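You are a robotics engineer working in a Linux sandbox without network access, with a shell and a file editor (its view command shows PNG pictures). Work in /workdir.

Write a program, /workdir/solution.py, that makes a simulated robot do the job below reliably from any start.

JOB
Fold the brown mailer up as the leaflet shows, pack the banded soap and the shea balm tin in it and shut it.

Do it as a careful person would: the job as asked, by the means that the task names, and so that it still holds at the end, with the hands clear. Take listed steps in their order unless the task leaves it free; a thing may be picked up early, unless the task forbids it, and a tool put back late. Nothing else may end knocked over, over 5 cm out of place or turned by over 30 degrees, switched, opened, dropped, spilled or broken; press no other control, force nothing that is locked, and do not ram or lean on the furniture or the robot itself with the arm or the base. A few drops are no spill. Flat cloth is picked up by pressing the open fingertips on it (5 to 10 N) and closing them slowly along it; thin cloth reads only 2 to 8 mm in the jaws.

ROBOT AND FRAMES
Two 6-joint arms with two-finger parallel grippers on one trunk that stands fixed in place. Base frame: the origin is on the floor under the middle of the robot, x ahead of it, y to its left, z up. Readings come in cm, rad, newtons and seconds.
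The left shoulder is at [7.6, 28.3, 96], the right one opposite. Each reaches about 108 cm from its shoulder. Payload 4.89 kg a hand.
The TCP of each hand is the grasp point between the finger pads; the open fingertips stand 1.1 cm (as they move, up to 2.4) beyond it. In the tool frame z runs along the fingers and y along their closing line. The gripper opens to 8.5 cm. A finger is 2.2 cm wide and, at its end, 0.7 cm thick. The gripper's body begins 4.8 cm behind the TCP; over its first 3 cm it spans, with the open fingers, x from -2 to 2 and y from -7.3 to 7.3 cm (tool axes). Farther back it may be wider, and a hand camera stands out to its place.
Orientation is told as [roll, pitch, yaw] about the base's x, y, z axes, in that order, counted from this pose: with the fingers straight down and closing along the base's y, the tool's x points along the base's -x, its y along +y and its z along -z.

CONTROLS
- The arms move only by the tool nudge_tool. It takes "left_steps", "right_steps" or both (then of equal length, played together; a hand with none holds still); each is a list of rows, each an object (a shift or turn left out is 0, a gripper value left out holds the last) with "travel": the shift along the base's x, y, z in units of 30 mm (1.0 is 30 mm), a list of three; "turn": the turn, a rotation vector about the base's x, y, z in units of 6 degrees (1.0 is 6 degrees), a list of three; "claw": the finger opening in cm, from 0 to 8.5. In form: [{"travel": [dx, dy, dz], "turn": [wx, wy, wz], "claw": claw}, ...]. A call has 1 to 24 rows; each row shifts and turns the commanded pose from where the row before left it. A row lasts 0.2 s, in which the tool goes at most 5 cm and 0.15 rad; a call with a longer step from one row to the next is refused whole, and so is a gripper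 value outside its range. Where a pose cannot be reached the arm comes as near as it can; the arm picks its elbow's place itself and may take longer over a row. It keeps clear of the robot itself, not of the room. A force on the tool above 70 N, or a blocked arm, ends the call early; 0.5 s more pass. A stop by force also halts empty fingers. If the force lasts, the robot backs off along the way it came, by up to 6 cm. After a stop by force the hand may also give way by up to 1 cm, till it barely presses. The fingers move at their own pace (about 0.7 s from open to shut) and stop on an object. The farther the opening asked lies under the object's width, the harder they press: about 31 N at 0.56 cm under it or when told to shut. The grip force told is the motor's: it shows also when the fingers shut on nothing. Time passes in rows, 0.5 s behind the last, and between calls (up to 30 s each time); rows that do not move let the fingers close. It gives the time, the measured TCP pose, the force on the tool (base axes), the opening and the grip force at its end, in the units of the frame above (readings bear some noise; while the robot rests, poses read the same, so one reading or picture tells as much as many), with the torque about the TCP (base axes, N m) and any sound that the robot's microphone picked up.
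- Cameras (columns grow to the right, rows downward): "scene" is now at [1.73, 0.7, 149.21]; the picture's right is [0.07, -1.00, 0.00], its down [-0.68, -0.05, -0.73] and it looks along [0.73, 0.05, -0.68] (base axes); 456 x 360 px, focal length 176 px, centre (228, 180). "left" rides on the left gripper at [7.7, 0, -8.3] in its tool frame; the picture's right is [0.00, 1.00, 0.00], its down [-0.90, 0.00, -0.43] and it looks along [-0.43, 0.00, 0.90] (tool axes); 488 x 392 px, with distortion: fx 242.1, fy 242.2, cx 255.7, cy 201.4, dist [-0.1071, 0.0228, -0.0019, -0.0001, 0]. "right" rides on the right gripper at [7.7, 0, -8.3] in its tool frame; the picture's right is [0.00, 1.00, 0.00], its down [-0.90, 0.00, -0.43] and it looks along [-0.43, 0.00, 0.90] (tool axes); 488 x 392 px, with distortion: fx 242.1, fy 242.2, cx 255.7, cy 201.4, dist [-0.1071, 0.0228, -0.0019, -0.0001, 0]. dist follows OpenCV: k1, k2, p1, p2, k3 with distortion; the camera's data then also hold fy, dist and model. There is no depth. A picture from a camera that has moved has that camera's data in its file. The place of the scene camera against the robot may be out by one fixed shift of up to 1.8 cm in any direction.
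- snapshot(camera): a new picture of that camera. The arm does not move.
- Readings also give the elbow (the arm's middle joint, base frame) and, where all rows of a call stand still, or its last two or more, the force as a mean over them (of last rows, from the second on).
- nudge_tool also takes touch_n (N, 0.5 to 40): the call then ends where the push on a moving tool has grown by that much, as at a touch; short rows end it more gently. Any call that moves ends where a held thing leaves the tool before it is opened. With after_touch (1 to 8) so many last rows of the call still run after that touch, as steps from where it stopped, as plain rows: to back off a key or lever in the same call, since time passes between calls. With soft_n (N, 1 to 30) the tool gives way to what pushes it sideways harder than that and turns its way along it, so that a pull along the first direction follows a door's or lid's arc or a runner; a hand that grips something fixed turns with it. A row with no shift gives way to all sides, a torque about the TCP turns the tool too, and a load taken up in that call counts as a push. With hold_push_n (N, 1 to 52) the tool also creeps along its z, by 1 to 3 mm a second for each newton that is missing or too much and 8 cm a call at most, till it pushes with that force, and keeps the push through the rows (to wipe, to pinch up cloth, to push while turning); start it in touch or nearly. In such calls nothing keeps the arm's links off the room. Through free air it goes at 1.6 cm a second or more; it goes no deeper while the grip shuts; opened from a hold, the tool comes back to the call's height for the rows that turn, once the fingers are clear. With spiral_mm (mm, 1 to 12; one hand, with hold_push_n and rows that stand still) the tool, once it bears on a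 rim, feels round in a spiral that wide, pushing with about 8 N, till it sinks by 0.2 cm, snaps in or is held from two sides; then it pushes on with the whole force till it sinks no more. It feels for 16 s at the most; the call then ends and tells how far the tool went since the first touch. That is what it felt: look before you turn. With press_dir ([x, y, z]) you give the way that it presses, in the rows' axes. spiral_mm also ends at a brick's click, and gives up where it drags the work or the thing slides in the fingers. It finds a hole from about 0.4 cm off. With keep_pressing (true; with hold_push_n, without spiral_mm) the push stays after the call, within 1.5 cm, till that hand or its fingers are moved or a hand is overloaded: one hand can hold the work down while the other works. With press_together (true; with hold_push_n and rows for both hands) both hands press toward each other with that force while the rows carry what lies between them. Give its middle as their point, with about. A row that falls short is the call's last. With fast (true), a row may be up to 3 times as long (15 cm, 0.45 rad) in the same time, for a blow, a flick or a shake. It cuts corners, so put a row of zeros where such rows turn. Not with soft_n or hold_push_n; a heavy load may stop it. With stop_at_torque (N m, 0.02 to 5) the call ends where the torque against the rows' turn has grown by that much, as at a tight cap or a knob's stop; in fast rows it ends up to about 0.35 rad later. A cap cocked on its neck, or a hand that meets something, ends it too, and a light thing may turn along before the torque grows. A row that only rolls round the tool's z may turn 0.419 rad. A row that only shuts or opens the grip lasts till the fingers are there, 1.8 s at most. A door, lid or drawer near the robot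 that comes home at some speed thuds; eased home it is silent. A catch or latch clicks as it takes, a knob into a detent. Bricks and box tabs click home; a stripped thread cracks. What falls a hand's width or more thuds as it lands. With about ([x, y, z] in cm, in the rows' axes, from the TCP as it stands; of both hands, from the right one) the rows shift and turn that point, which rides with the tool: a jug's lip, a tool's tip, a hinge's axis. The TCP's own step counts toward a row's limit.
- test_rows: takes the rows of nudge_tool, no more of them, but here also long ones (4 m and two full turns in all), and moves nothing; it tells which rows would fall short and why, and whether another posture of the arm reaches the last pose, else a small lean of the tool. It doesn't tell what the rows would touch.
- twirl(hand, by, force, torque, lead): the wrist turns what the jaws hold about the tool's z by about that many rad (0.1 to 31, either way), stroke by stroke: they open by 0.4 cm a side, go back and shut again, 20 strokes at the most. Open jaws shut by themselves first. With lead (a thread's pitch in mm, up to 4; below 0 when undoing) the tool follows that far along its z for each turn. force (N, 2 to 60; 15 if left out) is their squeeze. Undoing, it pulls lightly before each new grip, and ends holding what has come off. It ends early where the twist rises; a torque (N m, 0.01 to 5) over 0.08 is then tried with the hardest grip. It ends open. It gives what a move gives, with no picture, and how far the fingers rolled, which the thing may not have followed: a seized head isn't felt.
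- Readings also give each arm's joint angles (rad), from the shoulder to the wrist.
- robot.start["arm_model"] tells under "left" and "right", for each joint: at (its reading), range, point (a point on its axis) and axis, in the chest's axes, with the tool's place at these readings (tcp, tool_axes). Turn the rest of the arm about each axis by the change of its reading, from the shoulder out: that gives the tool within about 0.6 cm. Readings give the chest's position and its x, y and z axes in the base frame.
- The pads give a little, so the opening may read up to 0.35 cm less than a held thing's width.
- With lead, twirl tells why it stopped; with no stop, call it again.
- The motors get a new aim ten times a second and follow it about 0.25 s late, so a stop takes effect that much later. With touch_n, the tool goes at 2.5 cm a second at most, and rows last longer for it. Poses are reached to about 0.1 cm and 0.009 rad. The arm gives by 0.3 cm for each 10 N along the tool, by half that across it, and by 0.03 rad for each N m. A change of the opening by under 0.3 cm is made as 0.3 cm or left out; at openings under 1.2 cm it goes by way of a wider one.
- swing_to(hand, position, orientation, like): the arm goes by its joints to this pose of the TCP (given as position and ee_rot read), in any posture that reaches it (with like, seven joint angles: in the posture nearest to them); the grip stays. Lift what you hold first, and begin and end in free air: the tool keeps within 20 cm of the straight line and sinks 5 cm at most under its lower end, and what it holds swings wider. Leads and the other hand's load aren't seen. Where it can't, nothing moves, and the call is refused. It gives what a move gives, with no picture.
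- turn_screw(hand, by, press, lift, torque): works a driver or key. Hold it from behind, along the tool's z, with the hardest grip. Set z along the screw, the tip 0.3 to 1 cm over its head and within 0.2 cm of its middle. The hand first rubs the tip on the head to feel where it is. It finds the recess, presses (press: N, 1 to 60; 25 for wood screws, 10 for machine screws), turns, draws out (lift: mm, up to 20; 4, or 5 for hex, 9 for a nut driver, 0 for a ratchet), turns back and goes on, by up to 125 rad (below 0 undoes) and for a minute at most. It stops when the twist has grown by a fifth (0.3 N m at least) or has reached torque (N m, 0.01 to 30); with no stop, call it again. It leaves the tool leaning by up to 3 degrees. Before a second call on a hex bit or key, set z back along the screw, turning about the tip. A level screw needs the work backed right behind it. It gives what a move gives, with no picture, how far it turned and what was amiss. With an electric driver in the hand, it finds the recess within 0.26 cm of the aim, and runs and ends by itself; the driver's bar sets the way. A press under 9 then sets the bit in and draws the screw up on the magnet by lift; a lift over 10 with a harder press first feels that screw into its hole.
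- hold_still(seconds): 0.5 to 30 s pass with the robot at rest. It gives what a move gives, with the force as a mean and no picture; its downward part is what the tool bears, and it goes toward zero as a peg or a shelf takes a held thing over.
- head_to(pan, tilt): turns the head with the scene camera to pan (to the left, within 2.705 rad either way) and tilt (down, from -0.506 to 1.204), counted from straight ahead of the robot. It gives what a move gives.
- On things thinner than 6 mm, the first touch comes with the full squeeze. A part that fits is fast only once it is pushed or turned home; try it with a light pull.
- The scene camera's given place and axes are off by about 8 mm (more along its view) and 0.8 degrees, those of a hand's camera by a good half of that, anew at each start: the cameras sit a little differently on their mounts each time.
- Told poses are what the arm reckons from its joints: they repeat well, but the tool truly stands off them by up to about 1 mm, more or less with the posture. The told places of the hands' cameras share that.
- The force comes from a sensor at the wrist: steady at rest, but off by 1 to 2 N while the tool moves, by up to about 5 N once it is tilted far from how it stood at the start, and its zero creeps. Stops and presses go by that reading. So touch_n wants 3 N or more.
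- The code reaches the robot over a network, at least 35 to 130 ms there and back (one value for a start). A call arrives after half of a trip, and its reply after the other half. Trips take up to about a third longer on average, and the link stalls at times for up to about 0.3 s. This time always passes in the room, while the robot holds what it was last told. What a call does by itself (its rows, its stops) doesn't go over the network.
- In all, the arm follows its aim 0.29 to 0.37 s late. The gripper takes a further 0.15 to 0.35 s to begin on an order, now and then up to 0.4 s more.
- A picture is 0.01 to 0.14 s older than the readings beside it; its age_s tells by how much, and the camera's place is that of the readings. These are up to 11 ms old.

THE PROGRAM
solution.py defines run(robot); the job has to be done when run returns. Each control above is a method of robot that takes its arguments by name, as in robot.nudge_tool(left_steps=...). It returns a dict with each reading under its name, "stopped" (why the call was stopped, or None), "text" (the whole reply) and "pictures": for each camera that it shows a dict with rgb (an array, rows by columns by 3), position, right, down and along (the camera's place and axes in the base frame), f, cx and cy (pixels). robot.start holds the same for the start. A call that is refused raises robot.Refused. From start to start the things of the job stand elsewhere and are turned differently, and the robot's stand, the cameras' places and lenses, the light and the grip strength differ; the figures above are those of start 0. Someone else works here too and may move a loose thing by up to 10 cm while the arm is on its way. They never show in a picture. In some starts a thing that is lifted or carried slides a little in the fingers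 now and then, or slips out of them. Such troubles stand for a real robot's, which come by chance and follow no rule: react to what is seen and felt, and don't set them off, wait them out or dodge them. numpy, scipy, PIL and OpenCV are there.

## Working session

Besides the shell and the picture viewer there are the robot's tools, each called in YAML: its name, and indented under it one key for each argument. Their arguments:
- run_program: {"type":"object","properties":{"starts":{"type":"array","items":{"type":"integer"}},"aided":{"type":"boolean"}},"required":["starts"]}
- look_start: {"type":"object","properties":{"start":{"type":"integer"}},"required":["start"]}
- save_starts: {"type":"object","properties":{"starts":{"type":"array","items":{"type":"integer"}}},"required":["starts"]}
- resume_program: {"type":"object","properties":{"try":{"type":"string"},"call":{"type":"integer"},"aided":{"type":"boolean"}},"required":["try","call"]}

Start 0 reads:
clock: 0.0
left_position: [52.31, 33.86, 100.01]
left_ee_rot: [0.0, 0.0, 0.0]
left_force: [0.0, 0.0, 0.0]
left_ft_torque: [0.0, 0.0, 0.0]
left_gripper_width: 8.52
left_grip_force: 0.0
left_joint angles: [-0.115, -0.035, 0.0, 1.977, 1.943, 1.571, -0.115]
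left_elbow: [4.6, 41.09, 138.49]
right_position: [53.25, -17.46, 105.06]
right_ee_rot: [0.0, 0.0, 0.0]
right_force: [0.0, 0.0, 0.0]
right_ft_torque: [0.0, 0.0, 0.0]
right_gripper_width: 8.52
right_grip_force: 0.0
right_joint angles: [0.225, 0.08, 0.0, 1.724, 1.805, 1.571, 0.225]
right_elbow: [9.21, -40.6, 138.4]
chest position: [-0.01, 0.0, 96.0]
chest axes: [[1.0, -0.0002, 0.0], [0.0002, 1.0, 0.0], [0.0, 0.0, 1.0]]
head pan, tilt: [0.066, 0.754]
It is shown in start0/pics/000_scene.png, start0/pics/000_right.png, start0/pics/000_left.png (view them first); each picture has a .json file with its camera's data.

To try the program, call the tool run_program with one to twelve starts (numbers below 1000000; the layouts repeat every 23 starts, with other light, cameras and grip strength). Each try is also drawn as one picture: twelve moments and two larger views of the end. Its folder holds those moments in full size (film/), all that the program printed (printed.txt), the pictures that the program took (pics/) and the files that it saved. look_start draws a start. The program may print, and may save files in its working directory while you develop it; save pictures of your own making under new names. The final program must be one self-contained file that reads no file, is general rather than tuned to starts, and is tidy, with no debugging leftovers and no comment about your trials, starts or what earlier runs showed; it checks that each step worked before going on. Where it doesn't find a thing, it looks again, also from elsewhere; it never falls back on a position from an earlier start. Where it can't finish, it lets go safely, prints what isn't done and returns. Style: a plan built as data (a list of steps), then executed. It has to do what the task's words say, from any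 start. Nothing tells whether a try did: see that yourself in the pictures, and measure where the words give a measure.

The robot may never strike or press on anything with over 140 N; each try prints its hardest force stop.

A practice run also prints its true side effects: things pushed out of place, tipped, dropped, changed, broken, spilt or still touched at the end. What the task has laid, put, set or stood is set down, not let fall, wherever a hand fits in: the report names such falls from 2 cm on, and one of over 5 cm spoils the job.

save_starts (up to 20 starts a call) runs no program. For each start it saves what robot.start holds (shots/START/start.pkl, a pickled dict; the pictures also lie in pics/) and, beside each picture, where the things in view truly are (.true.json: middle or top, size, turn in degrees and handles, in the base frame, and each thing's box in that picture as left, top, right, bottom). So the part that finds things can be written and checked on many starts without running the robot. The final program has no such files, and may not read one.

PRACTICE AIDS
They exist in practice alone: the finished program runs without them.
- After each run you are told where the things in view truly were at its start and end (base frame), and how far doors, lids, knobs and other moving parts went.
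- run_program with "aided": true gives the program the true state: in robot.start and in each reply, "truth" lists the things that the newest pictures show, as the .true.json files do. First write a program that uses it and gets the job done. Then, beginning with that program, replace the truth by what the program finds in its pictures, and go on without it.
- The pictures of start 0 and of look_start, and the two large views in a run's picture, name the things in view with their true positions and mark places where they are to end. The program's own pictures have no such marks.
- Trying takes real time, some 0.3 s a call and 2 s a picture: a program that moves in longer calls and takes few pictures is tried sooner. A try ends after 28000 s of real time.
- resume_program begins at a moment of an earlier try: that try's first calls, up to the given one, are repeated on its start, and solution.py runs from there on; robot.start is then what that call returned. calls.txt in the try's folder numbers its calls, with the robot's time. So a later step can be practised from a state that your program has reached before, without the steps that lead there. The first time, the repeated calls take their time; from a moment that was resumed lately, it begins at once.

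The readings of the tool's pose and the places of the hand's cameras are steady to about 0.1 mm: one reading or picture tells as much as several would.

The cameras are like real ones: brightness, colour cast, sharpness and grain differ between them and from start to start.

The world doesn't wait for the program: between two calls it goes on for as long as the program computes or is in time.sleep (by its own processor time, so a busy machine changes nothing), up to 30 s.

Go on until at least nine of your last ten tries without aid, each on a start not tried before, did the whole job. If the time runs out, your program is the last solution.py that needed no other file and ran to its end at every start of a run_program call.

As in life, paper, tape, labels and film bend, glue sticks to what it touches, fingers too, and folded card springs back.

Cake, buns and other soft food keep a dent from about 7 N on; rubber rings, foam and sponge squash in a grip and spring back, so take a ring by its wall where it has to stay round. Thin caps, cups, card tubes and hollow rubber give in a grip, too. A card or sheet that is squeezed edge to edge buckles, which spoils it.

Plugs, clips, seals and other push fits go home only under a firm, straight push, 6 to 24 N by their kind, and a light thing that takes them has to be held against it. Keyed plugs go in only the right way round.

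```bash
cd /workdir && ls -laR . | head -50 && cat start0/pics/*.json; nproc; free -g; python3 -c "import numpy, scipy, cv2, PIL; print(numpy.__version__, scipy.__version__, cv2.__version__, PIL.__version__)"; python3 --version
```

```text
.:
total 16
drwxr-xr-x  4 agent agent 4096 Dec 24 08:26 .
drwxr-xr-x 22 root  root  4096 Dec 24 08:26 ..
drwxr-xr-x  2 agent agent 4096 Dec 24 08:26 pics
drwxr-xr-x  3 agent agent 4096 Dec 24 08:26 start0

./pics:
total 8
drwxr-xr-x 2 agent agent 4096 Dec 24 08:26 .
drwxr-xr-x 4 agent agent 4096 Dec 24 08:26 ..

./start0:
total 12
drwxr-xr-x 3 agent agent 4096 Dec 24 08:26 .
drwxr-xr-x 4 agent agent 4096 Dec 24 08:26 ..
drwxr-xr-x 2 agent agent 4096 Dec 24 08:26 pics

./start0/pics:
total 888
drwxr-xr-x 2 agent agent   4096 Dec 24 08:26 .
drwxr-xr-x 3 agent agent   4096 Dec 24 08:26 ..
-rw-r--r-- 1 agent agent    273 Jan  1  1970 000_left.json
-rw-r--r-- 1 agent agent 312080 Jan  1  1970 000_left.png
-rw-r--r-- 1 agent agent    273 Jan  1  1970 000_right.json
-rw-r--r-- 1 agent agent 300471 Jan  1  1970 000_right.png
-rw-r--r-- 1 agent agent    193 Jan  1  1970 000_scene.json
-rw-r--r-- 1 agent agent 268126 Jan  1  1970 000_scene.png
{"position": [44.6, 33.92, 108.28], "right": [0.0013, 1.0, -0.0001], "down": [0.9032, -0.0012, 0.4293], "along": [0.4293, -0.0007, -0.9032], "f": 242.1, "cx": 255.7, "cy": 201.4, "fy": 242.2, "dist": [-0.1071, 0.0228, -0.0019, -0.0001, 0], "model": "radial", "age_s": 0.11}{"position": [45.57, -17.43, 113.35], "right": [0.002, 1.0, -0.0002], "down": [0.9031, -0.0017, 0.4293], "along": [0.4293, -0.001, -0.9031], "f": 242.1, "cx": 255.7, "cy": 201.4, "fy": 242.2, "dist": [-0.1071, 0.0228, -0.0019, -0.0001, 0], "model": "radial", "age_s": 0.11}{"position": [1.73, 0.7, 149.21], "right": [0.0669, -0.9978, 0.0],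 "down": [-0.6832, -0.0458, -0.7288], "along": [0.7271, 0.0487, -0.6848], "f": 175.9, "cx": 228.0, "cy": 180.0, "age_s": 0.099}2
               total        used        free      shared  buff/cache   available
Mem:               3           0           3           0           0           3
Swap:              0           0           0
2.3.5 1.16.1 4.12.0 12.3.0
Python 3.13.15
```

View /workdir/start0/pics/000_scene.png

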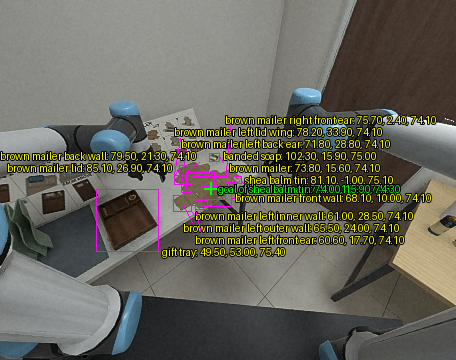

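View /workdir/start0/pics/000_right.png

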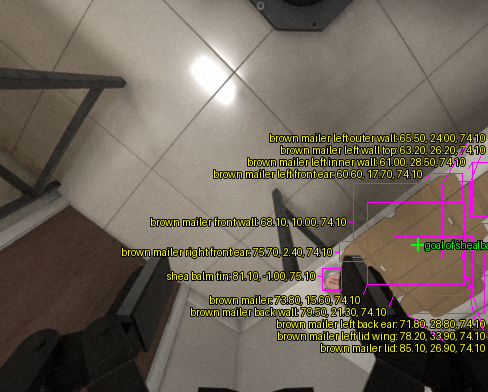

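View /workdir/start0/pics/000_left.png

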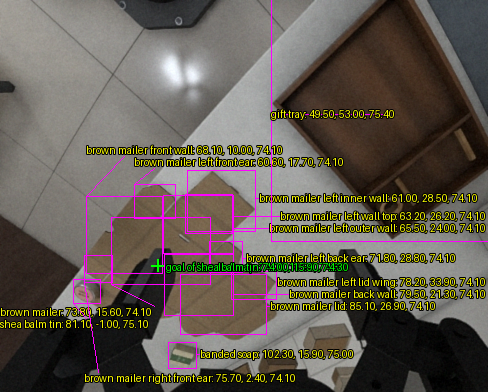

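save_starts:
  starts: [0,1,2,3,4,5,6,7,8,9,10,11,12,13,14,15,16,17,18,19]

```text
shots/0: start.pkl, pics/000_scene.true.json, pics/000_right.true.json, pics/000_left.true.json
shots/1: start.pkl, pics/000_scene.true.json, pics/000_right.true.json, pics/000_left.true.json
shots/2: start.pkl, pics/000_scene.true.json, pics/000_right.true.json, pics/000_left.true.json
shots/3: start.pkl, pics/000_scene.true.json, pics/000_right.true.json, pics/000_left.true.json
shots/4: start.pkl, pics/000_scene.true.json, pics/000_right.true.json, pics/000_left.true.json
shots/5: start.pkl, pics/000_scene.true.json, pics/000_right.true.json, pics/000_left.true.json
shots/6: start.pkl, pics/000_scene.true.json, pics/000_right.true.json, pics/000_left.true.json
shots/7: start.pkl, pics/000_scene.true.json, pics/000_right.true.json, pics/000_left.true.json
shots/8: start.pkl, pics/000_scene.true.json, pics/000_right.true.json, pics/000_left.true.json
shots/9: start.pkl, pics/000_scene.true.json, pics/000_right.true.json, pics/000_left.true.json
shots/10: start.pkl, pics/000_scene.true.json, pics/000_right.true.json, pics/000_left.true.json
shots/11: start.pkl, pics/000_scene.true.json, pics/000_right.true.json, pics/000_left.true.json
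shots/12: start.pkl, pics/000_scene.true.json, pics/000_right.true.json, pics/000_left.true.json
shots/13: start.pkl, pics/000_scene.true.json, pics/000_right.true.json, pics/000_left.true.json
shots/14: start.pkl, pics/000_scene.true.json, pics/000_right.true.json, pics/000_left.true.json
shots/15: start.pkl, pics/000_scene.true.json, pics/000_right.true.json, pics/000_left.true.json
shots/16: start.pkl, pics/000_scene.true.json, pics/000_right.true.json, pics/000_left.true.json
shots/17: start.pkl, pics/000_scene.true.json, pics/000_right.true.json, pics/000_left.true.json
shots/18: start.pkl, pics/000_scene.true.json, pics/000_right.true.json, pics/000_left.true.json
shots/19: start.pkl, pics/000_scene.true.json, pics/000_right.true.json, pics/000_left.true.json
```

save_starts:
  starts: [20,21,22]

```text
shots/20: start.pkl, pics/000_scene.true.json, pics/000_right.true.json, pics/000_left.true.json
shots/21: start.pkl, pics/000_scene.true.json, pics/000_right.true.json, pics/000_left.true.json
shots/22: start.pkl, pics/000_scene.true.json, pics/000_right.true.json, pics/000_left.true.json
```

look_start:
  start: 0

```text
clock: 0.0
left_position: [52.31, 33.86, 100.01]
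left_ee_rot: [0.0, 0.0, 0.0]
left_force: [0.0, 0.0, 0.0]
left_ft_torque: [0.0, 0.0, 0.0]
left_gripper_width: 8.52
left_grip_force: 0.0
left_joint angles: [-0.115, -0.035, 0.0, 1.977, 1.943, 1.571, -0.115]
left_elbow: [4.6, 41.09, 138.49]
right_position: [53.25, -17.46, 105.06]
right_ee_rot: [0.0, 0.0, 0.0]
right_force: [0.0, 0.0, 0.0]
right_ft_torque: [0.0, 0.0, 0.0]
right_gripper_width: 8.52
right_grip_force: 0.0
right_joint angles: [0.225, 0.08, 0.0, 1.724, 1.805, 1.571, 0.225]
right_elbow: [9.21, -40.6, 138.4]
chest position: [-0.01, 0.0, 96.0]
chest axes: [[1.0, -0.0002, 0.0], [0.0002, 1.0, 0.0], [0.0, 0.0, 1.0]]
head pan, tilt: [0.066, 0.754]
pictures: runs/003_start0/pics/000_scene.png, runs/003_start0/pics/000_right.png, runs/003_start0/pics/000_left.png
```

```bash
cd /workdir && cat shots/0/pics/000_scene.true.json; echo; python3 -c "
import pickle
s=pickle.load(open('shots/0/start.pkl','rb'))
for k,v in s.items():
    if k=='pictures':
        for c,p in v.items(): print(c,{a:(b.shape if a=='rgb' else b) for a,b in p.items()})
    else: print(k,':',v)
"
```

```text
{"time_s": 0.0, "things": [{"name": "brown mailer", "centre": [73.8, 15.6, 74.1], "size": [17.6, 10.3, 0.3], "yaw": -45.0, "tilt": 0, "foot_top_z": [74.0, 74.3], "box": [191, 176, 225, 199]}, {"name": "banded soap", "centre": [102.3, 15.9, 75.0], "size": [6.6, 5.0, 2.0], "yaw": -23.0, "tilt": 0, "foot_top_z": [74.0, 76.0], "box": [209, 153, 219, 161]}, {"name": "brown mailer inside", "top": [74.0, 15.9, 74.3], "size": [13.2, 7.6], "yaw": -45.0}, {"name": "shea balm tin", "centre": [81.1, -1.0, 75.1], "size": [4.6, 4.6, 1.8], "yaw": 75.0, "tilt": 4, "foot_top_z": [73.9, 76.2], "box": [233, 176, 241, 183]}, {"name": "brown mailer left inner wall", "centre": [61.0, 28.5, 74.1], "handles": [[59.5, 30.0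, 74.1]], "moves": "turns", "axis": [0.71, 0.71, 0.0], "pivot": [63.0, 26.5, 74.1], "now": 0.0, "shut_open": [90.0, 0.0], "box": [173, 195, 191, 211]}, {"name": "brown mailer left wall top", "centre": [63.2, 26.2, 74.1], "moves": "turns", "axis": [0.71, 0.71, 0.0], "pivot": [63.4, 26.0, 74.1], "now": 0.0, "shut_open": [90.0, 0.0]}, {"name": "brown mailer left outer wall", "centre": [65.5, 24.0, 74.1], "moves": "turns", "axis": [0.71, 0.71, 0.0], "pivot": [67.5, 21.9, 74.1], "now": -0.0, "shut_open": [90.0, 0.0], "box": [183, 189, 201, 205]}, {"name": "brown mailer left front ear", "centre": [60.6, 17.7, 74.1], "handles": [[59.7, 19.1, 74.1]], "moves": "turns", "axis": [0.71, 0.71, 0.0], "pivot": [62.0, 15.9, 74.1], "now": -0.0, "shut_open": [90.0, 0.0], "box": [195, 200, 207, 209]}, {"name": "gift tray", "centre": [49.5, 53.0, 75.4], "size": [19.4, 28.8, 2.8], "yaw": -45.0, "tilt": 0, "foot_top_z": [74.0, 76.8], "box": [96, 189, 158, 251]}, {"name": "brown mailer left back ear", "centre": [71.8, 28.8, 74.1], "handles": [[70.3, 29.8, 74.1]], "moves": "turns", "axis": [0.71, 0.71, 0.0], "pivot": [73.5, 27.4, 74.1], "now": 0.0, "shut_open": [90.0, 0.0], "box": [181, 184, 191, 192]}, {"name": "brown mailer left lid wing", "centre": [78.2, 33.9, 74.1], "handles": [[77.5, 36.0, 74.1]], "moves": "turns", "axis": [0.71, 0.71, 0.0], "pivot": [79.5, 32.2, 74.1], "now": 0.0, "shut_open": [90.0, 0.0], "box": [174, 175, 187, 184]}, {"name": "brown mailer front wall", "centre": [68.1, 10.0, 74.1], "moves": "turns", "axis": [-0.71, 0.71, 0.0], "pivot": [70.1, 12.0, 74.1], "now": 0.0, "shut_open": [90.0, 0.0], "box": [201, 186, 231, 206]}, {"name": "brown mailer back wall", "centre": [79.5, 21.3, 74.1], "moves": "turns", "axis": [0.71, -0.71, 0.0], "pivot": [77.4, 19.3, 74.1], "now": -0.0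, "shut_open": [90.0, 0.0], "box": [186, 172, 214, 189]}, {"name": "brown mailer lid", "centre": [85.1, 26.9, 74.1], "moves": "turns", "axis": [0.71, -0.71, 0.0], "pivot": [81.5, 23.4, 74.1], "now": -0.0, "shut_open": [90.0, 0.0], "box": [179, 165, 207, 183]}, {"name": "brown mailer right front ear", "centre": [75.7, 2.4, 74.1], "handles": [[77.2, 1.5, 74.1]], "moves": "turns", "axis": [-0.71, -0.71, 0.0], "pivot": [74.0, 3.9, 74.1], "now": -0.0, "shut_open": [90.0, 0.0], "box": [225, 182, 235, 191]}]}
stopped : None
text : clock: 0.0
left_position: [52.31, 33.86, 100.01]
left_ee_rot: [0.0, 0.0, 0.0]
left_force: [0.0, 0.0, 0.0]
left_ft_torque: [0.0, 0.0, 0.0]
left_gripper_width: 8.52
left_grip_force: 0.0
left_joint angles: [-0.115, -0.035, 0.0, 1.977, 1.943, 1.571, -0.115]
left_elbow: [4.6, 41.09, 138.49]
right_position: [53.25, -17.46, 105.06]
right_ee_rot: [0.0, 0.0, 0.0]
right_force: [0.0, 0.0, 0.0]
right_ft_torque: [0.0, 0.0, 0.0]
right_gripper_width: 8.52
right_grip_force: 0.0
right_joint angles: [0.225, 0.08, 0.0, 1.724, 1.805, 1.571, 0.225]
right_elbow: [9.21, -40.6, 138.4]
chest position: [-0.01, 0.0, 96.0]
chest axes: [[1.0, -0.0002, 0.0], [0.0002, 1.0, 0.0], [0.0, 0.0, 1.0]]
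head pan, tilt: [0.066, 0.754]
clock : 0.0
left_position : [52.31, 33.86, 100.01]
left_ee_rot : [0.0, 0.0, 0.0]
left_force : [0.0, 0.0, 0.0]
left_ft_torque : [0.0, 0.0, 0.0]
left_gripper_width : 8.52
left_grip_force : 0.0
left_joint angles : [-0.115, -0.035, 0.0, 1.977, 1.943, 1.571, -0.115]
left_elbow : [4.6, 41.09, 138.49]
right_position : [53.25, -17.46, 105.06]
right_ee_rot : [0.0, 0.0, 0.0]
right_force : [0.0, 0.0, 0.0]
right_ft_torque : [0.0, 0.0, 0.0]
right_gripper_width : 8.52
right_grip_force : 0.0
right_joint angles : [0.225, 0.08, 0.0, 1.724, 1.805, 1.571, 0.225]
right_elbow : [9.21, -40.6, 138.4]
chest position : [-0.01, 0.0, 96.0]
chest axes : [[1.0, -0.0002, 0.0], [0.0002, 1.0, 0.0], [0.0, 0.0, 1.0]]
head pan, tilt : [0.066, 0.754]
scene {'position': array([  1.73,   0.7 , 149.21]), 'right': array([ 0.0669, -0.9978,  0.    ]), 'down': array([-0.6832, -0.0458, -0.7288]), 'along': array([ 0.7271,  0.0487, -0.6848]), 'f': 175.9, 'cx': 228.0, 'cy': 180.0, 'age_s': 0.099, 'rgb': (360, 456, 3)}
right {'position': array([ 45.57, -17.43, 113.35]), 'right': array([ 2.e-03,  1.e+00, -2.e-04]), 'down': array([ 0.9031, -0.0017,  0.4293]), 'along': array([ 0.4293, -0.001 , -0.9031]), 'f': 242.1, 'cx': 255.7, 'cy': 201.4, 'fy': 242.2, 'dist': array([-1.071e-01,  2.280e-02, -1.900e-03, -1.000e-04,  0.000e+00]), 'model': 'radial', 'age_s': 0.11, 'rgb': (392, 488, 3)}
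left {'position': array([ 44.6 ,  33.92, 108.28]), 'right': array([ 1.3e-03,  1.0e+00, -1.0e-04]), 'down': array([ 0.9032, -0.0012,  0.4293]), 'along': array([ 4.293e-01, -7.000e-04, -9.032e-01]), 'f': 242.1, 'cx': 255.7, 'cy': 201.4, 'fy': 242.2, 'dist': array([-1.071e-01,  2.280e-02, -1.900e-03, -1.000e-04,  0.000e+00]), 'model': 'radial', 'age_s': 0.11, 'rgb': (392, 488, 3)}
arm_model : {'left': {'at': [-0.11572, -0.03456, 0.0, 1.97728, 1.94255, 1.57045, -0.11554], 'range': [[-2.96706, 2.96706], [-1.65806, 1.95477], [0.0, 0.0], [0.03491, 2.86234], [-1.15192, 4.76475], [-2.96706, 2.96706], [-3.05433, 3.05433]], 'point': [[6.0, 42.0, 0.0], [7.59, 28.29, 0.0], [7.59, 28.29, 0.0], [4.62, 41.14, 42.47], [40.9, 45.35, 28.23], [42.37, 32.74, 28.23], [52.3, 33.89, 18.22]], 'axis': [[0.0, 0.0, -1.0], [-0.1155, 0.9933, 0.0], [0.0, 0.0, 0.0], [-0.1155, 0.9933, 0.0], [0.1155, -0.9933, 0.0], [0.9933, 0.1155, -0.0002], [0.0002, 0.0003, 1.0]], 'slides': [False, False, False, False, False, False, False], 'tcp': [52.29, 33.89, 4.02], 'tool_axes': [[-1.0, -0.0002, 0.0002], [-0.0002, 1.0, -0.0003], [-0.0002, -0.0003, -1.0]]}, 'right': {'at': [0.2248, 0.08046, 0.0, 1.72508, 1.80519, 1.57097, 0.2248], 'range': [[-2.96706, 2.96706], [-1.65806, 1.95477], [0.0, 0.0], [0.03491, 2.86234], [-1.15192, 4.76475], [-2.96706, 2.96706], [-3.05433, 3.05433]], 'point': [[6.0, -42.0, 0.0], [2.92, -28.55, 0.0], [2.92, -28.55, 0.0], [9.17, -40.56, 42.36], [46.34, -32.06, 33.25], [43.51, -19.68, 33.25], [53.25, -17.45, 23.25]], 'axis': [[0.0, 0.0, 1.0], [-0.2229, 0.9748, 0.0], [0.0, 0.0, 0.0], [-0.2229, 0.9748, 0.0], [0.2229, -0.9748, 0.0], [-0.9748, -0.2229, 0.0001], [-0.0001, -0.0002, -1.0]], 'slides': [False, False, False, False, False, False, False], 'tcp': [53.25, -17.45, 9.04], 'tool_axes': [[-1.0, 0.0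, 0.0001], [0.0, 1.0, -0.0002], [-0.0001, -0.0002, -1.0]]}}
```

```bash
cd /workdir && mkdir -p v && python3 -c "
from PIL import Image
for n,rng in enumerate([range(0,12),range(12,23)]):
    W=Image.new('RGB',(456*4,360*3))
    for j,i in enumerate(rng):
        W.paste(Image.open(f'shots/{i}/pics/000_scene.png'),(456*(j%4),360*(j//4)))
    W.save(f'v/scenes{n}.png')
Image.open('shots/0/pics/000_left.png').resize((1464,1176),Image.LANCZOS).save('v/a.png')
"
```

```text
(no output)
```

View /workdir/v/scenes0.png

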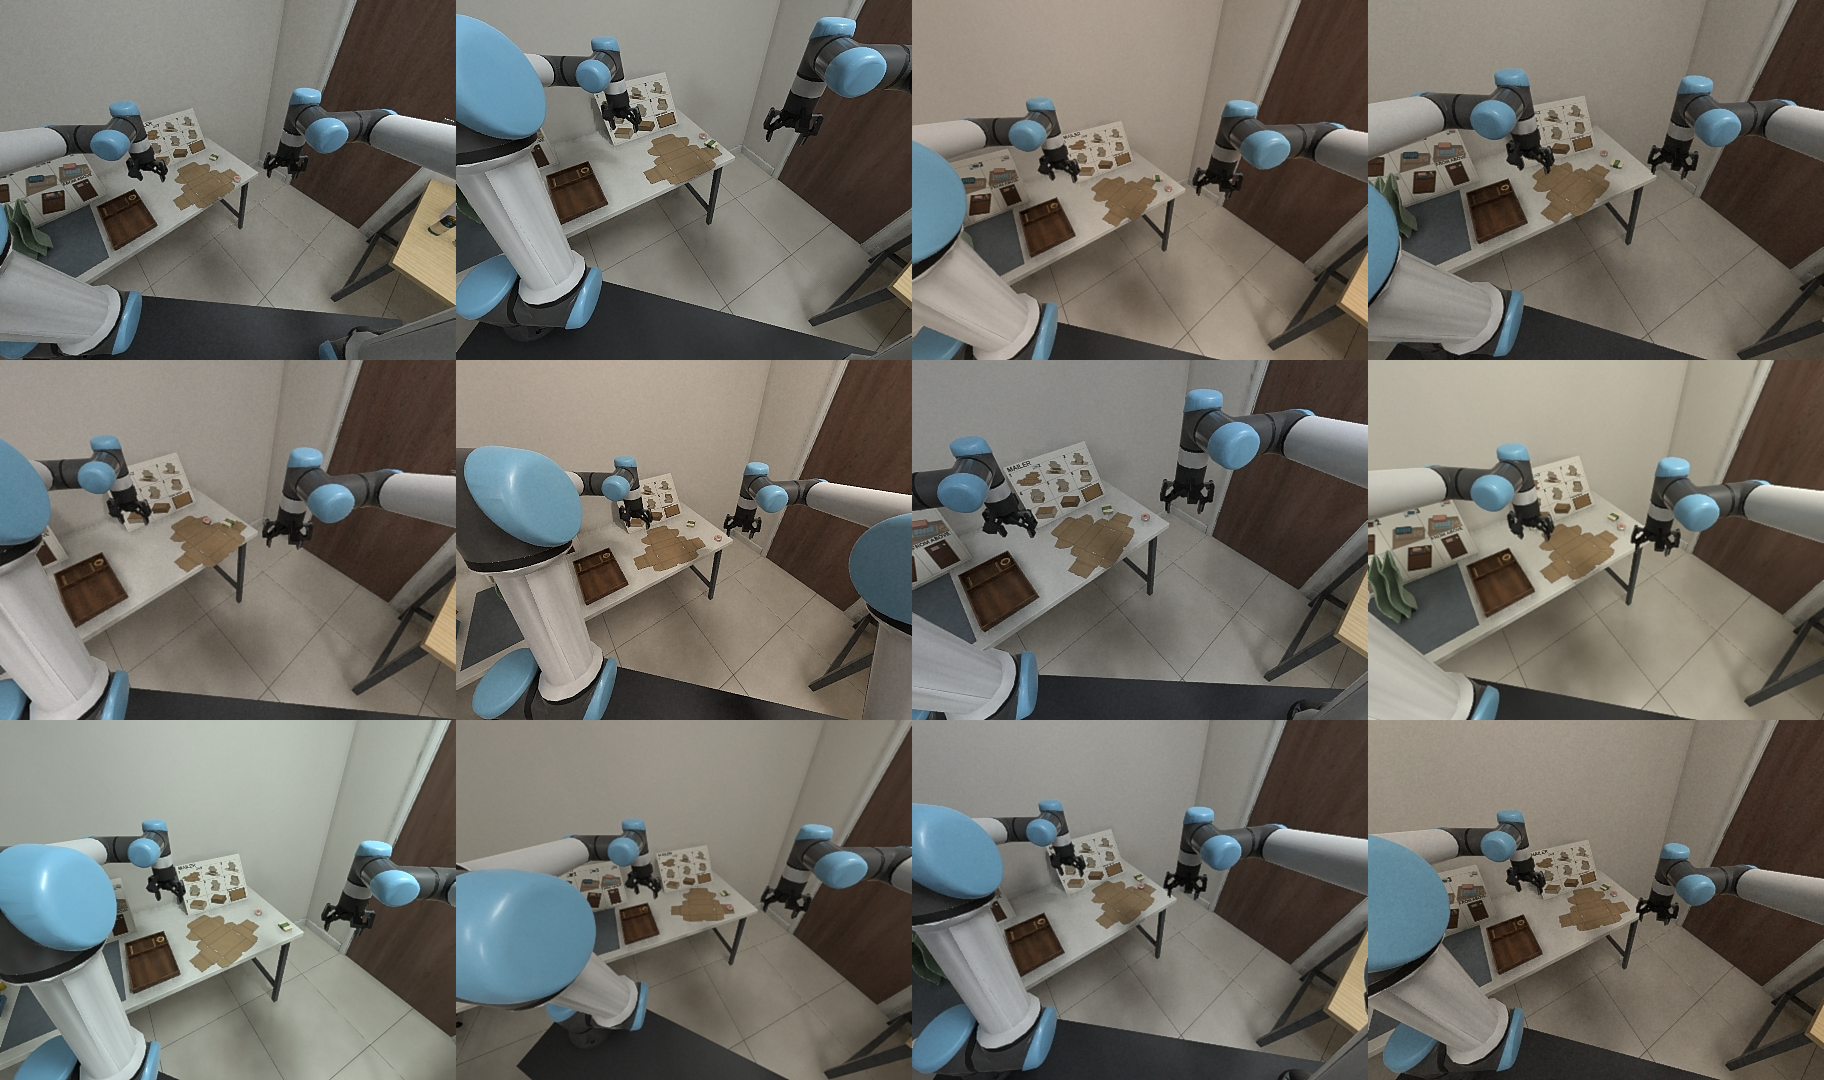

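View /workdir/v/scenes1.png

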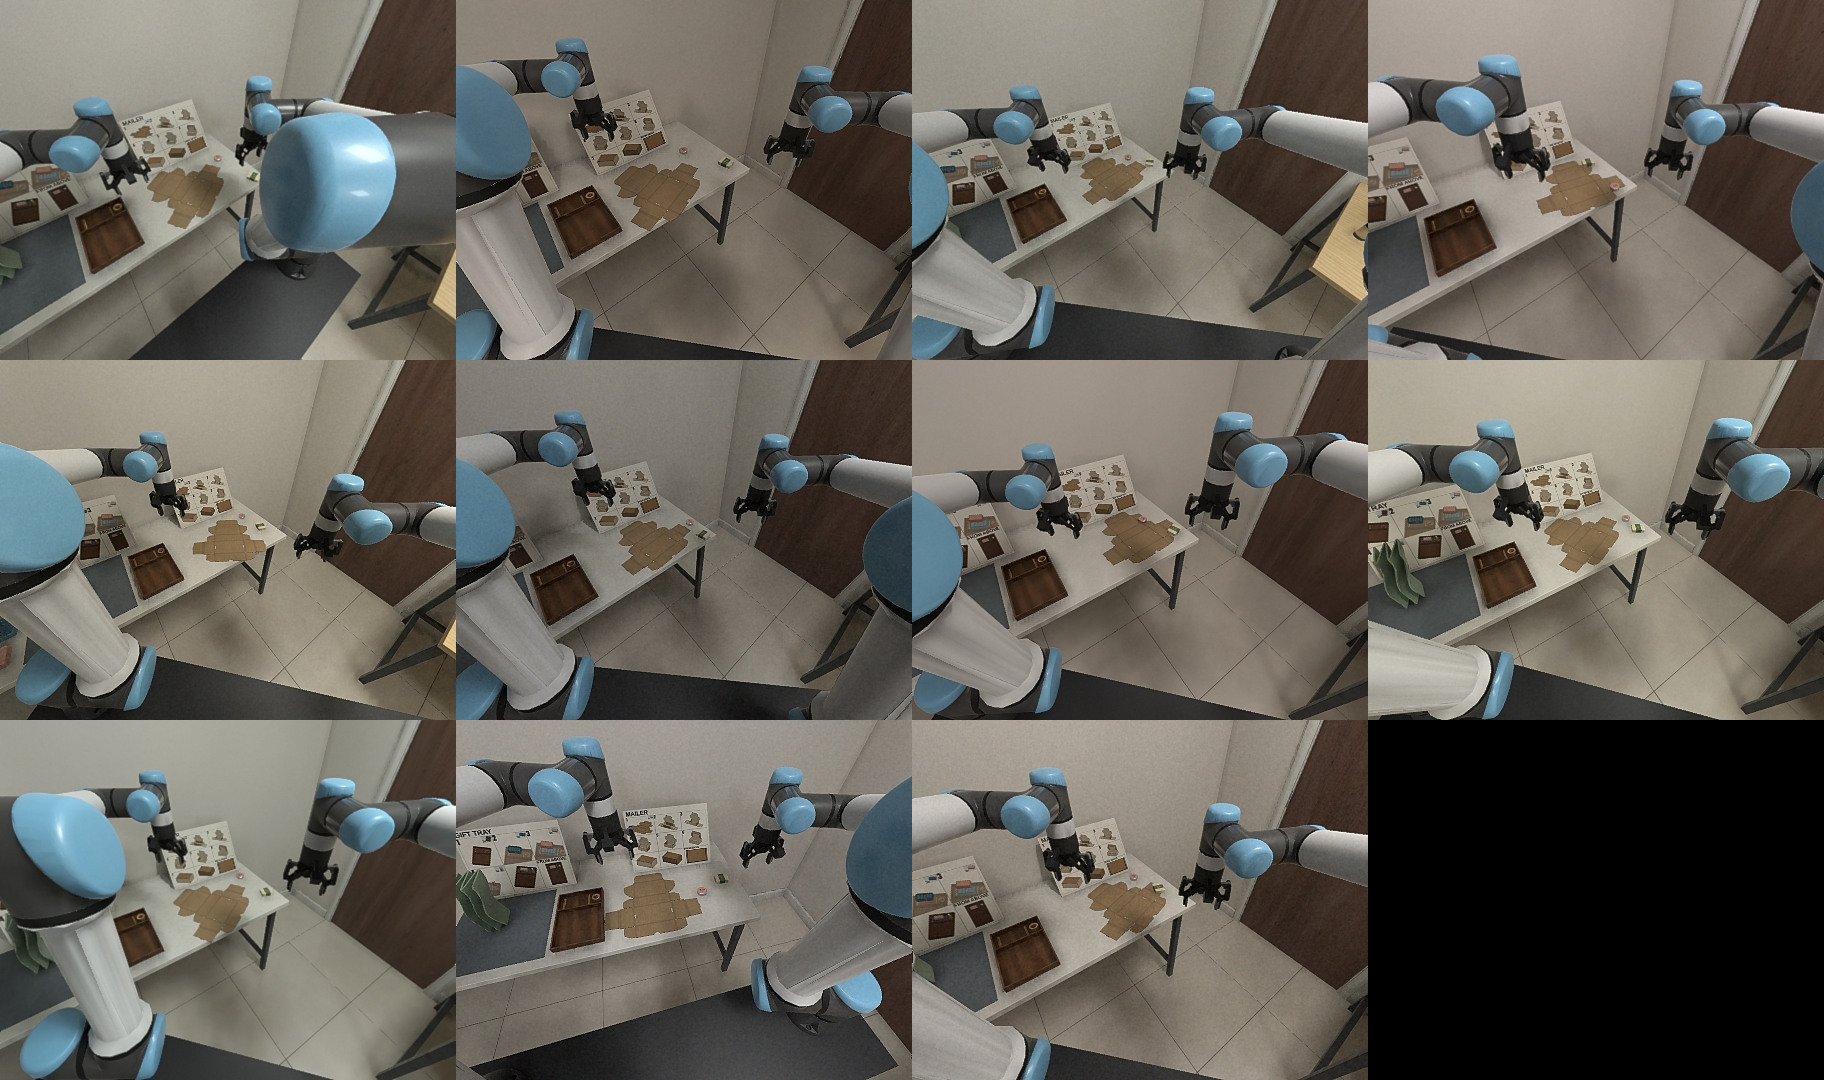

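View /workdir/v/a.png

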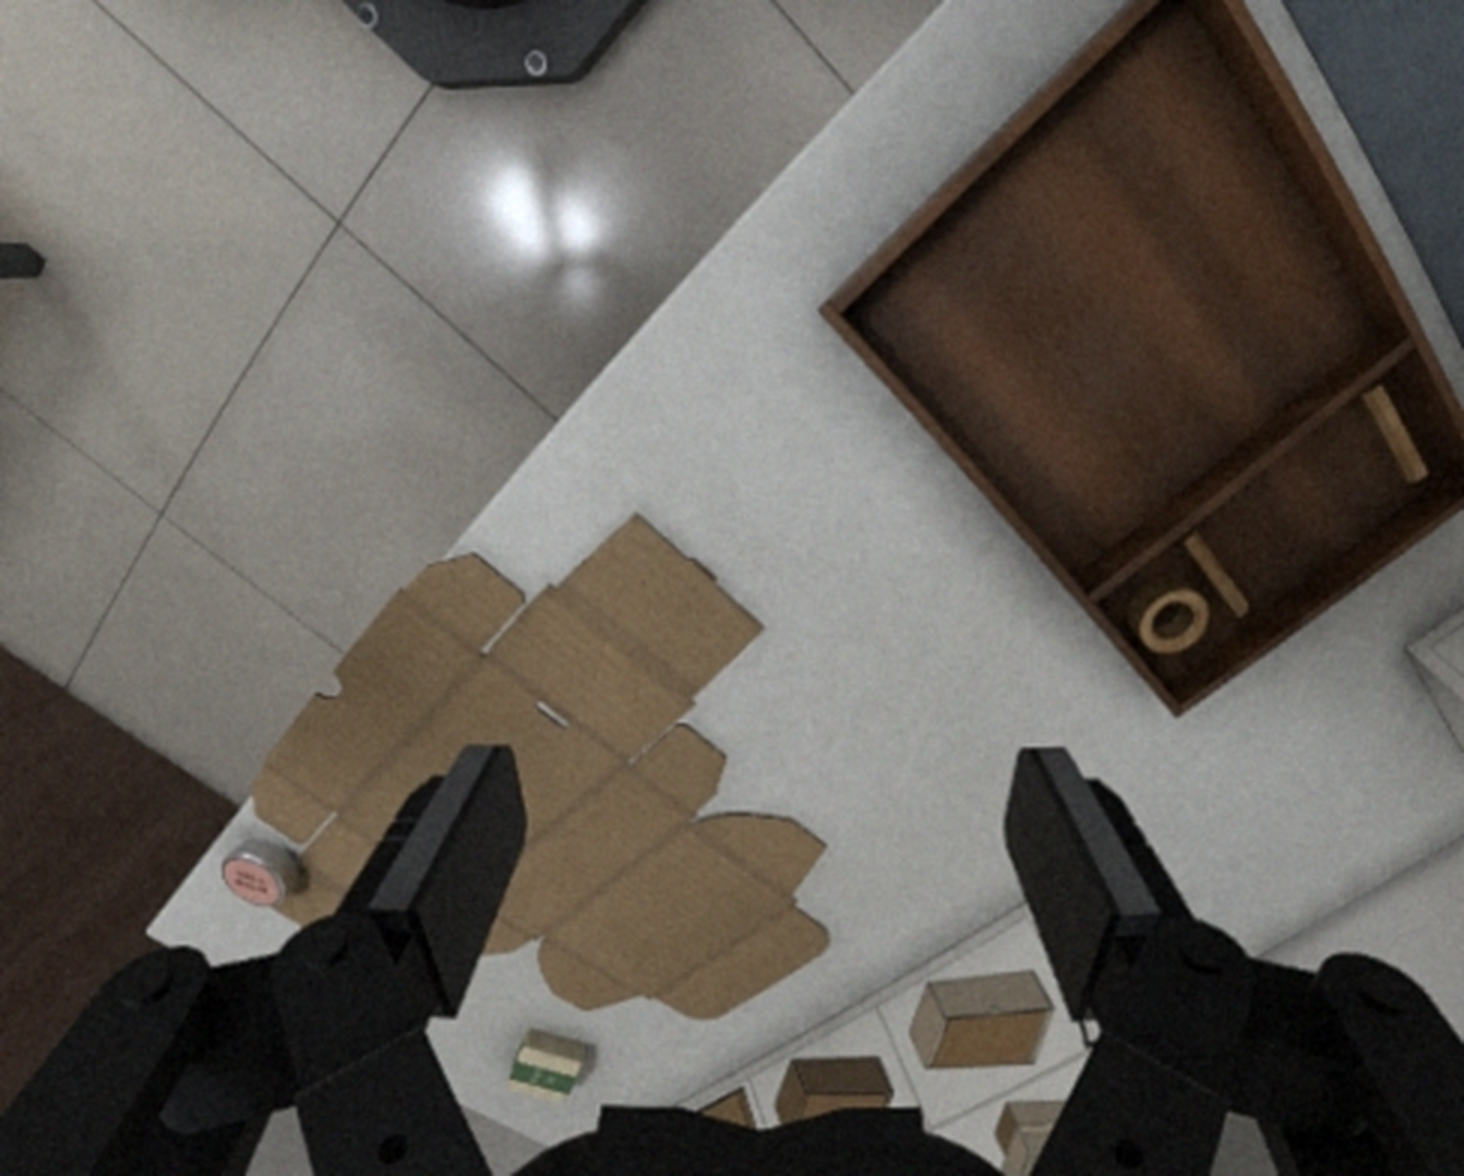

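```bash
cd /workdir && python3 -c "
import json,pickle
for i in range(23):
    T={}
    for c in ['scene','left','right']:
        for t in json.load(open(f'shots/{i}/pics/000_{c}.true.json'))['things']: T[t['name']]=t
    s=pickle.load(open(f'shots/{i}/start.pkl','rb'))
    print(i,s['left_position'],s['right_position'],s['chest position'],s['head pan, tilt'])
    for n,t in T.items():
        if 'moves' not in t and 'centre' in t: print('    ',n,t['centre'],t['size'],t['yaw'],t['tilt'])
"
```

```text
0 [52.31, 33.86, 100.01] [53.25, -17.46, 105.06] [-0.01, 0.0, 96.0] [0.066, 0.754]
     brown mailer [73.8, 15.6, 74.1] [17.6, 10.3, 0.3] -45.0 0
     banded soap [102.3, 15.9, 75.0] [6.6, 5.0, 2.0] -23.0 0
     shea balm tin [81.1, -1.0, 75.1] [4.6, 4.6, 1.8] 75.0 4
     gift tray [49.5, 53.0, 75.4] [19.4, 28.8, 2.8] -45.0 0
1 [65.06, 38.52, 100.28] [60.13, -18.15, 107.92] [-0.01, -0.01, 95.99] [0.218, 0.82]
     brown mailer [79.0, 17.3, 74.2] [17.6, 10.3, 0.3] -46.0 0
     banded soap [96.0, 6.0, 75.3] [6.6, 5.0, 2.0] -117.0 0
     shea balm tin [102.9, 11.9, 74.9] [4.6, 4.6, 1.8] -119.0 0
     gift tray [49.5, 60.1, 75.4] [19.4, 28.8, 2.8] -45.0 0
     mailer leaflet [104.5, 50.0, 87.3] [42.0, 19.3, 26.5] -44.0 0
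2 [55.1, 40.72, 103.77] [53.94, -15.24, 105.93] [0.02, 0.0, 96.01] [0.18, 0.656]
     brown mailer [79.2, 19.0, 74.2] [17.6, 10.3, 0.3] -22.0 0
     banded soap [98.9, 6.8, 75.2] [6.6, 5.0, 2.0] 102.0 3
     shea balm tin [90.3, -0.7, 74.9] [4.6, 4.6, 1.8] -43.0 0
     gift tray [53.0, 56.6, 75.4] [19.4, 28.8, 2.8] -45.0 0
3 [48.51, 35.6, 103.45] [59.05, -7.33, 102.16] [-0.01, -0.0, 96.01] [0.239, 0.757]
     brown mailer [70.0, 28.4, 74.2] [17.6, 10.3, 0.3] -21.0 0
     banded soap [92.9, 14.0, 75.0] [6.6, 5.0, 2.0] -98.0 0
     shea balm tin [100.5, 23.0, 74.9] [4.6, 4.6, 1.8] -171.0 0
     gift tray [49.5, 60.1, 75.4] [19.4, 28.8, 2.8] -45.0 0
4 [64.33, 41.23, 97.34] [54.51, -12.82, 98.84] [0.01, 0.02, 96.02] [0.082, 0.752]
     brown mailer [79.2, 14.1, 74.2] [17.6, 10.3, 0.3] -37.0 0
     banded soap [94.1, 7.8, 75.3] [6.6, 5.0, 2.0] -30.0 0
     shea balm tin [94.5, 19.7, 75.2] [4.6, 4.6, 1.8] -77.0 0
     gift tray [49.5, 60.1, 75.4] [19.4, 28.8, 2.8] -45.0 0
5 [65.6, 36.83, 98.33] [67.52, -8.9, 98.02] [0.01, -0.01, 96.0] [0.185, 0.721]
     brown mailer [75.4, 24.7, 74.1] [17.6, 10.3, 0.3] -53.0 0
     banded soap [104.3, 17.4, 75.0] [6.6, 5.0, 2.0] -5.0 0
     shea balm tin [91.8, -1.6, 74.9] [4.6, 4.6, 1.8] 51.0 0
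     gift tray [53.0, 56.6, 75.4] [19.4, 28.8, 2.8] -45.0 0
6 [51.59, 41.71, 98.72] [55.1, -10.71, 107.66] [0.02, 0.02, 96.02] [0.038, 0.799]
     brown mailer [72.6, 19.9, 74.1] [17.6, 10.3, 0.3] -23.0 0
     banded soap [94.9, 21.5, 75.0] [6.6, 5.0, 2.0] 20.0 0
     shea balm tin [89.1, 1.0, 74.9] [4.6, 4.6, 1.8] -104.0 0
     gift tray [46.0, 56.6, 75.4] [19.4, 28.8, 2.8] -45.0 0
7 [54.17, 29.37, 100.43] [55.12, -10.19, 98.7] [0.0, -0.01, 96.0] [0.164, 0.749]
     brown mailer [73.8, 17.9, 74.1] [17.6, 10.3, 0.3] -38.0 0
     banded soap [104.8, 5.3, 75.0] [6.6, 5.0, 2.0] 147.0 0
     shea balm tin [95.7, 0.6, 74.9] [4.6, 4.6, 1.8] 22.0 0
     gift tray [53.0, 49.5, 75.4] [19.4, 28.8, 2.8] -45.0 0
8 [59.96, 45.37, 105.65] [63.2, -18.12, 103.17] [0.0, 0.0, 95.98] [0.302, 0.579]
     brown mailer [74.2, 25.9, 74.1] [17.6, 10.3, 0.3] -27.0 0
     banded soap [93.9, -1.0, 75.0] [6.6, 5.0, 2.0] -136.0 0
     shea balm tin [102.0, 15.3, 74.9] [4.6, 4.6, 1.8] -10.0 0
     gift tray [53.0, 56.6, 75.4] [19.4, 28.8, 2.8] -45.0 0
9 [47.73, 43.06, 106.72] [55.23, -9.51, 107.44] [-0.01, 0.01, 95.99] [0.405, 0.651]
     brown mailer [83.2, 27.2, 74.1] [17.6, 10.3, 0.3] -66.0 0
     banded soap [106.2, 16.7, 75.0] [6.6, 5.0, 2.0] 131.0 0
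     shea balm tin [90.3, 10.1, 75.2] [4.6, 4.6, 1.8] -155.0 0
     gift tray [56.6, 60.1, 75.4] [19.4, 28.8, 2.8] -45.0 0
10 [66.64, 39.44, 101.0] [55.28, -9.22, 103.37] [0.01, -0.01, 96.0] [0.131, 0.742]
     brown mailer [78.3, 16.8, 74.2] [17.6, 10.3, 0.3] -33.0 0
     banded soap [103.6, 14.2, 75.0] [6.6, 5.0, 2.0] -140.0 0
     shea balm tin [93.5, 11.4, 75.2] [4.6, 4.6, 1.8] -128.0 0
     gift tray [46.0, 56.6, 75.4] [19.4, 28.8, 2.8] -45.0 0
     mailer leaflet [101.6, 46.3, 87.3] [42.0, 19.3, 26.5] -46.0 0
11 [55.2, 40.71, 104.09] [55.22, -9.82, 98.49] [0.01, 0.0, 95.99] [0.22, 0.689]
     brown mailer [78.9, 17.8, 74.1] [17.6, 10.3, 0.3] -58.0 0
     banded soap [105.4, 16.3, 75.0] [6.6, 5.0, 2.0] 152.0 0
     shea balm tin [99.0, 9.3, 74.9] [4.6, 4.6, 1.8] 61.0 0
     gift tray [49.5, 53.0, 75.4] [19.4, 28.8, 2.8] -45.0 0
12 [55.45, -8.24, 98.69] [40.17, -50.17, 99.3] [-0.01, 0.01, 95.99] [-0.665, 0.813]
     brown mailer [58.5, -33.5, 74.1] [17.6, 10.3, 0.3] -58.0 0
     banded soap [47.9, -63.0, 75.0] [6.6, 5.0, 2.0] 23.0 0
     shea balm tin [72.7, -57.0, 74.9] [4.6, 4.6, 1.8] 132.0 0
     gift tray [62.5, 7.5, 75.4] [19.4, 28.8, 2.8] -90.0 0
13 [66.83, 40.98, 104.57] [67.07, -23.08, 99.56] [0.01, -0.01, 96.0] [0.133, 0.754]
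     brown mailer [72.2, 18.9, 74.2] [17.6, 10.3, 0.3] -21.0 0
     banded soap [95.1, -6.5, 75.0] [6.6, 5.0, 2.0] -119.0 0
     shea balm tin [102.7, 16.1, 74.9] [4.6, 4.6, 1.8] -137.0 0
     gift tray [53.0, 49.5, 75.4] [19.4, 28.8, 2.8] -45.0 0
     mailer leaflet [100.1, 46.6, 87.3] [42.0, 19.3, 26.5] -43.0 0
14 [54.2, 39.52, 101.88] [55.27, -9.36, 103.29] [-0.01, -0.01, 96.0] [0.113, 0.756]
     brown mailer [80.1, 22.0, 74.1] [17.6, 10.3, 0.3] -36.0 0
     banded soap [98.1, 4.4, 75.2] [6.6, 5.0, 2.0] 1.0 2
     shea balm tin [101.9, 19.0, 74.9] [4.6, 4.6, 1.8] 1.0 0
     gift tray [53.0, 56.6, 75.4] [19.4, 28.8, 2.8] -45.0 0
15 [49.25, 26.75, 107.97] [66.04, -13.96, 100.23] [0.01, -0.01, 96.01] [0.14, 0.695]
     brown mailer [80.2, 17.6, 74.2] [17.6, 10.3, 0.3] -55.0 0
     banded soap [103.3, 19.2, 75.2] [6.6, 5.0, 2.0] -66.0 4
     shea balm tin [85.6, 2.9, 75.2] [4.6, 4.6, 1.8] 139.0 0
16 [60.47, 36.98, 104.68] [52.51, -19.72, 98.49] [-0.0, 0.0, 96.0] [0.192, 0.735]
     brown mailer [76.3, 15.2, 74.1] [17.6, 10.3, 0.3] -76.0 0
     banded soap [98.1, -1.4, 75.0] [6.6, 5.0, 2.0] 28.0 0
     shea balm tin [107.2, 11.9, 74.9] [4.6, 4.6, 1.8] 140.0 0
     gift tray [53.0, 49.5, 75.4] [19.4, 28.8, 2.8] -45.0 0
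17 [63.81, 38.05, 107.02] [64.25, -20.69, 102.11] [0.01, 0.0, 96.01] [0.079, 0.77]
     brown mailer [74.1, 19.3, 74.1] [17.6, 10.3, 0.3] -36.0 0
     banded soap [84.5, -3.8, 75.0] [6.6, 5.0, 2.0] 56.0 0
     shea balm tin [94.7, 4.3, 74.9] [4.6, 4.6, 1.8] 42.0 0
     gift tray [46.0, 56.6, 75.4] [19.4, 28.8, 2.8] -45.0 0
18 [51.2, 38.92, 99.56] [55.43, -8.31, 107.53] [0.0, -0.0, 96.0] [0.195, 0.74]
     brown mailer [80.2, 16.5, 74.2] [17.6, 10.3, 0.3] -40.0 0
     banded soap [89.4, 1.7, 75.3] [6.6, 5.0, 2.0] -23.0 5
     shea balm tin [94.9, 19.4, 75.2] [4.6, 4.6, 1.8] 59.0 0
     gift tray [46.0, 56.6, 75.4] [19.4, 28.8, 2.8] -45.0 0
19 [48.32, 35.37, 105.5] [53.95, -15.21, 107.57] [-0.0, -0.01, 96.0] [0.211, 0.759]
     brown mailer [77.9, 20.3, 74.1] [17.6, 10.3, 0.3] -17.0 0
     banded soap [92.4, -2.1, 75.0] [6.6, 5.0, 2.0] -75.0 0
     shea balm tin [99.6, 5.3, 74.9] [4.6, 4.6, 1.8] -95.0 0
     gift tray [49.5, 53.0, 75.4] [19.4, 28.8, 2.8] -45.0 0
20 [65.32, 42.56, 106.69] [55.62, -6.79, 108.37] [0.0, 0.02, 96.0] [0.229, 0.719]
     brown mailer [76.2, 25.5, 74.2] [17.6, 10.3, 0.3] -12.0 0
     banded soap [93.7, 4.8, 75.0] [6.6, 5.0, 2.0] 117.0 0
     shea balm tin [105.5, 21.7, 74.9] [4.6, 4.6, 1.8] -47.0 0
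     gift tray [49.5, 60.1, 75.4] [19.4, 28.8, 2.8] -45.0 0
21 [55.81, 5.13, 107.05] [50.49, -43.01, 99.32] [-0.0, -0.0, 95.99] [-0.257, 0.857]
     brown mailer [57.0, -3.4, 74.2] [17.6, 10.3, 0.3] -93.0 0
     banded soap [69.3, -40.2, 75.0] [6.6, 5.0, 2.0] 84.0 0
     shea balm tin [63.4, -27.9, 74.9] [4.6, 4.6, 1.8] 72.0 0
22 [53.51, 31.91, 107.56] [55.45, -8.28, 100.94] [-0.01, 0.0, 96.0] [0.176, 0.731]
     brown mailer [78.1, 17.4, 74.1] [17.6, 10.3, 0.3] -24.0 0
     banded soap [93.3, 8.2, 75.3] [6.6, 5.0, 2.0] -154.0 0
     shea balm tin [101.0, 23.0, 74.9] [4.6, 4.6, 1.8] -134.0 0
     gift tray [46.0, 56.6, 75.4] [19.4, 28.8, 2.8] -45.0 0
```

```bash
mkdir -p /workdir/dev && cd /workdir && cat > dev/lib0.py <<'EOF'
import numpy as np, cv2, json, pickle
from scipy.spatial.transform import Rotation as Rot
R0 = np.diag([-1.0, 1.0, -1.0])
def unit(v):
    v = np.asarray(v, float); return v / np.linalg.norm(v)
def frame(z, y):
    z = unit(z); y = np.asarray(y, float); y = unit(y - z * (y @ z))
    return np.column_stack([np.cross(y, z), y, z])
class Bot:
    def __init__(s, robot):
        s.r = robot; s.last = robot.start
    def pose(s, h):
        return np.array(s.last[h + '_position'], float), Rot.from_euler('xyz', s.last[h + '_ee_rot']).as_matrix() @ R0
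    def call(s, name, **k):
        o = getattr(s.r, name)(**k)
        if 'left_position' in o: s.last = o
        return o
    def go(s, h, p, R, claw=None, step=4.0, **k):
        p0, Ra = s.pose(h)
        d = np.asarray(p) - p0; w = Rot.from_matrix(R @ Ra.T).as_rotvec()
        n = int(max(1, np.ceil(np.linalg.norm(d) / step), np.ceil(np.linalg.norm(w) / 0.14)))
        row = dict(travel=list(d / n / 3), turn=list(np.degrees(w) / n / 6))
        if claw is not None: row['claw'] = claw
        while n > 0:
            o = s.call('nudge_tool', **{h + '_steps': [row] * min(n, 24)}, **k); n -= 24
        return o
CAM_P = np.array([7.7, 0, -8.3]); CAM_R = np.column_stack([[0, 1, 0], [-0.9032, 0, -0.4293], [-0.4293, 0, 0.9032]])
def cam_pose(pos, along, right):
    a = unit(along); r = np.asarray(right, float); r = unit(r - a * (r @ a))
    R = np.column_stack([r, np.cross(a, r), a]) @ CAM_R.T
    R = Rot.from_matrix(R).as_matrix()
    return np.asarray(pos) - R @ CAM_P, R
EOF
cat dev/lib0.py > solution.py; cat >> solution.py <<'EOF'
def run(robot):
    import os
    print(os.getcwd(), os.listdir('.'))
    b = Bot(robot)
    T = {t['name']: t for t in robot.start['truth']}
    print(list(T))
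    c = np.array(T['brown mailer']['centre'])
    p, R = cam_pose(c + [10, 0, 42], [0, 0, -1], [0, 1, 0])
    o = b.go('left', p, R); print(o['text']); print(list(o), list(o['pictures']))
    o = b.call('snapshot', camera='left'); print(o['text'])
    for t in o['truth']: print(t); T[t['name']] = t
    p, R = cam_pose(c + [5, 0, 38], [0.8, 0, -0.6], [0, 1, 0])
    o = b.go('left', p, R)
    o = b.call('snapshot', camera='left')
    for t in o['truth']: T[t['name']] = t
    L = T['mailer leaflet']; print(L)
    lc = np.array(L['centre']); n = unit([-0.81, 0, 0.59]); up = unit([0.59, 0, 0.81])
    for dv in (3, -9):
        for dy in (13, 0, -13):
            p, R = cam_pose(lc + n * 19 + up * dv + [0, dy, 0], -n, [0, 1, 0])
            o = b.go('left', p, R); print(o['stopped'], p, o['left_position'])
            if 'left' not in o['pictures']: b.call('snapshot', camera='left')
EOF
```

```text
(no output)
```

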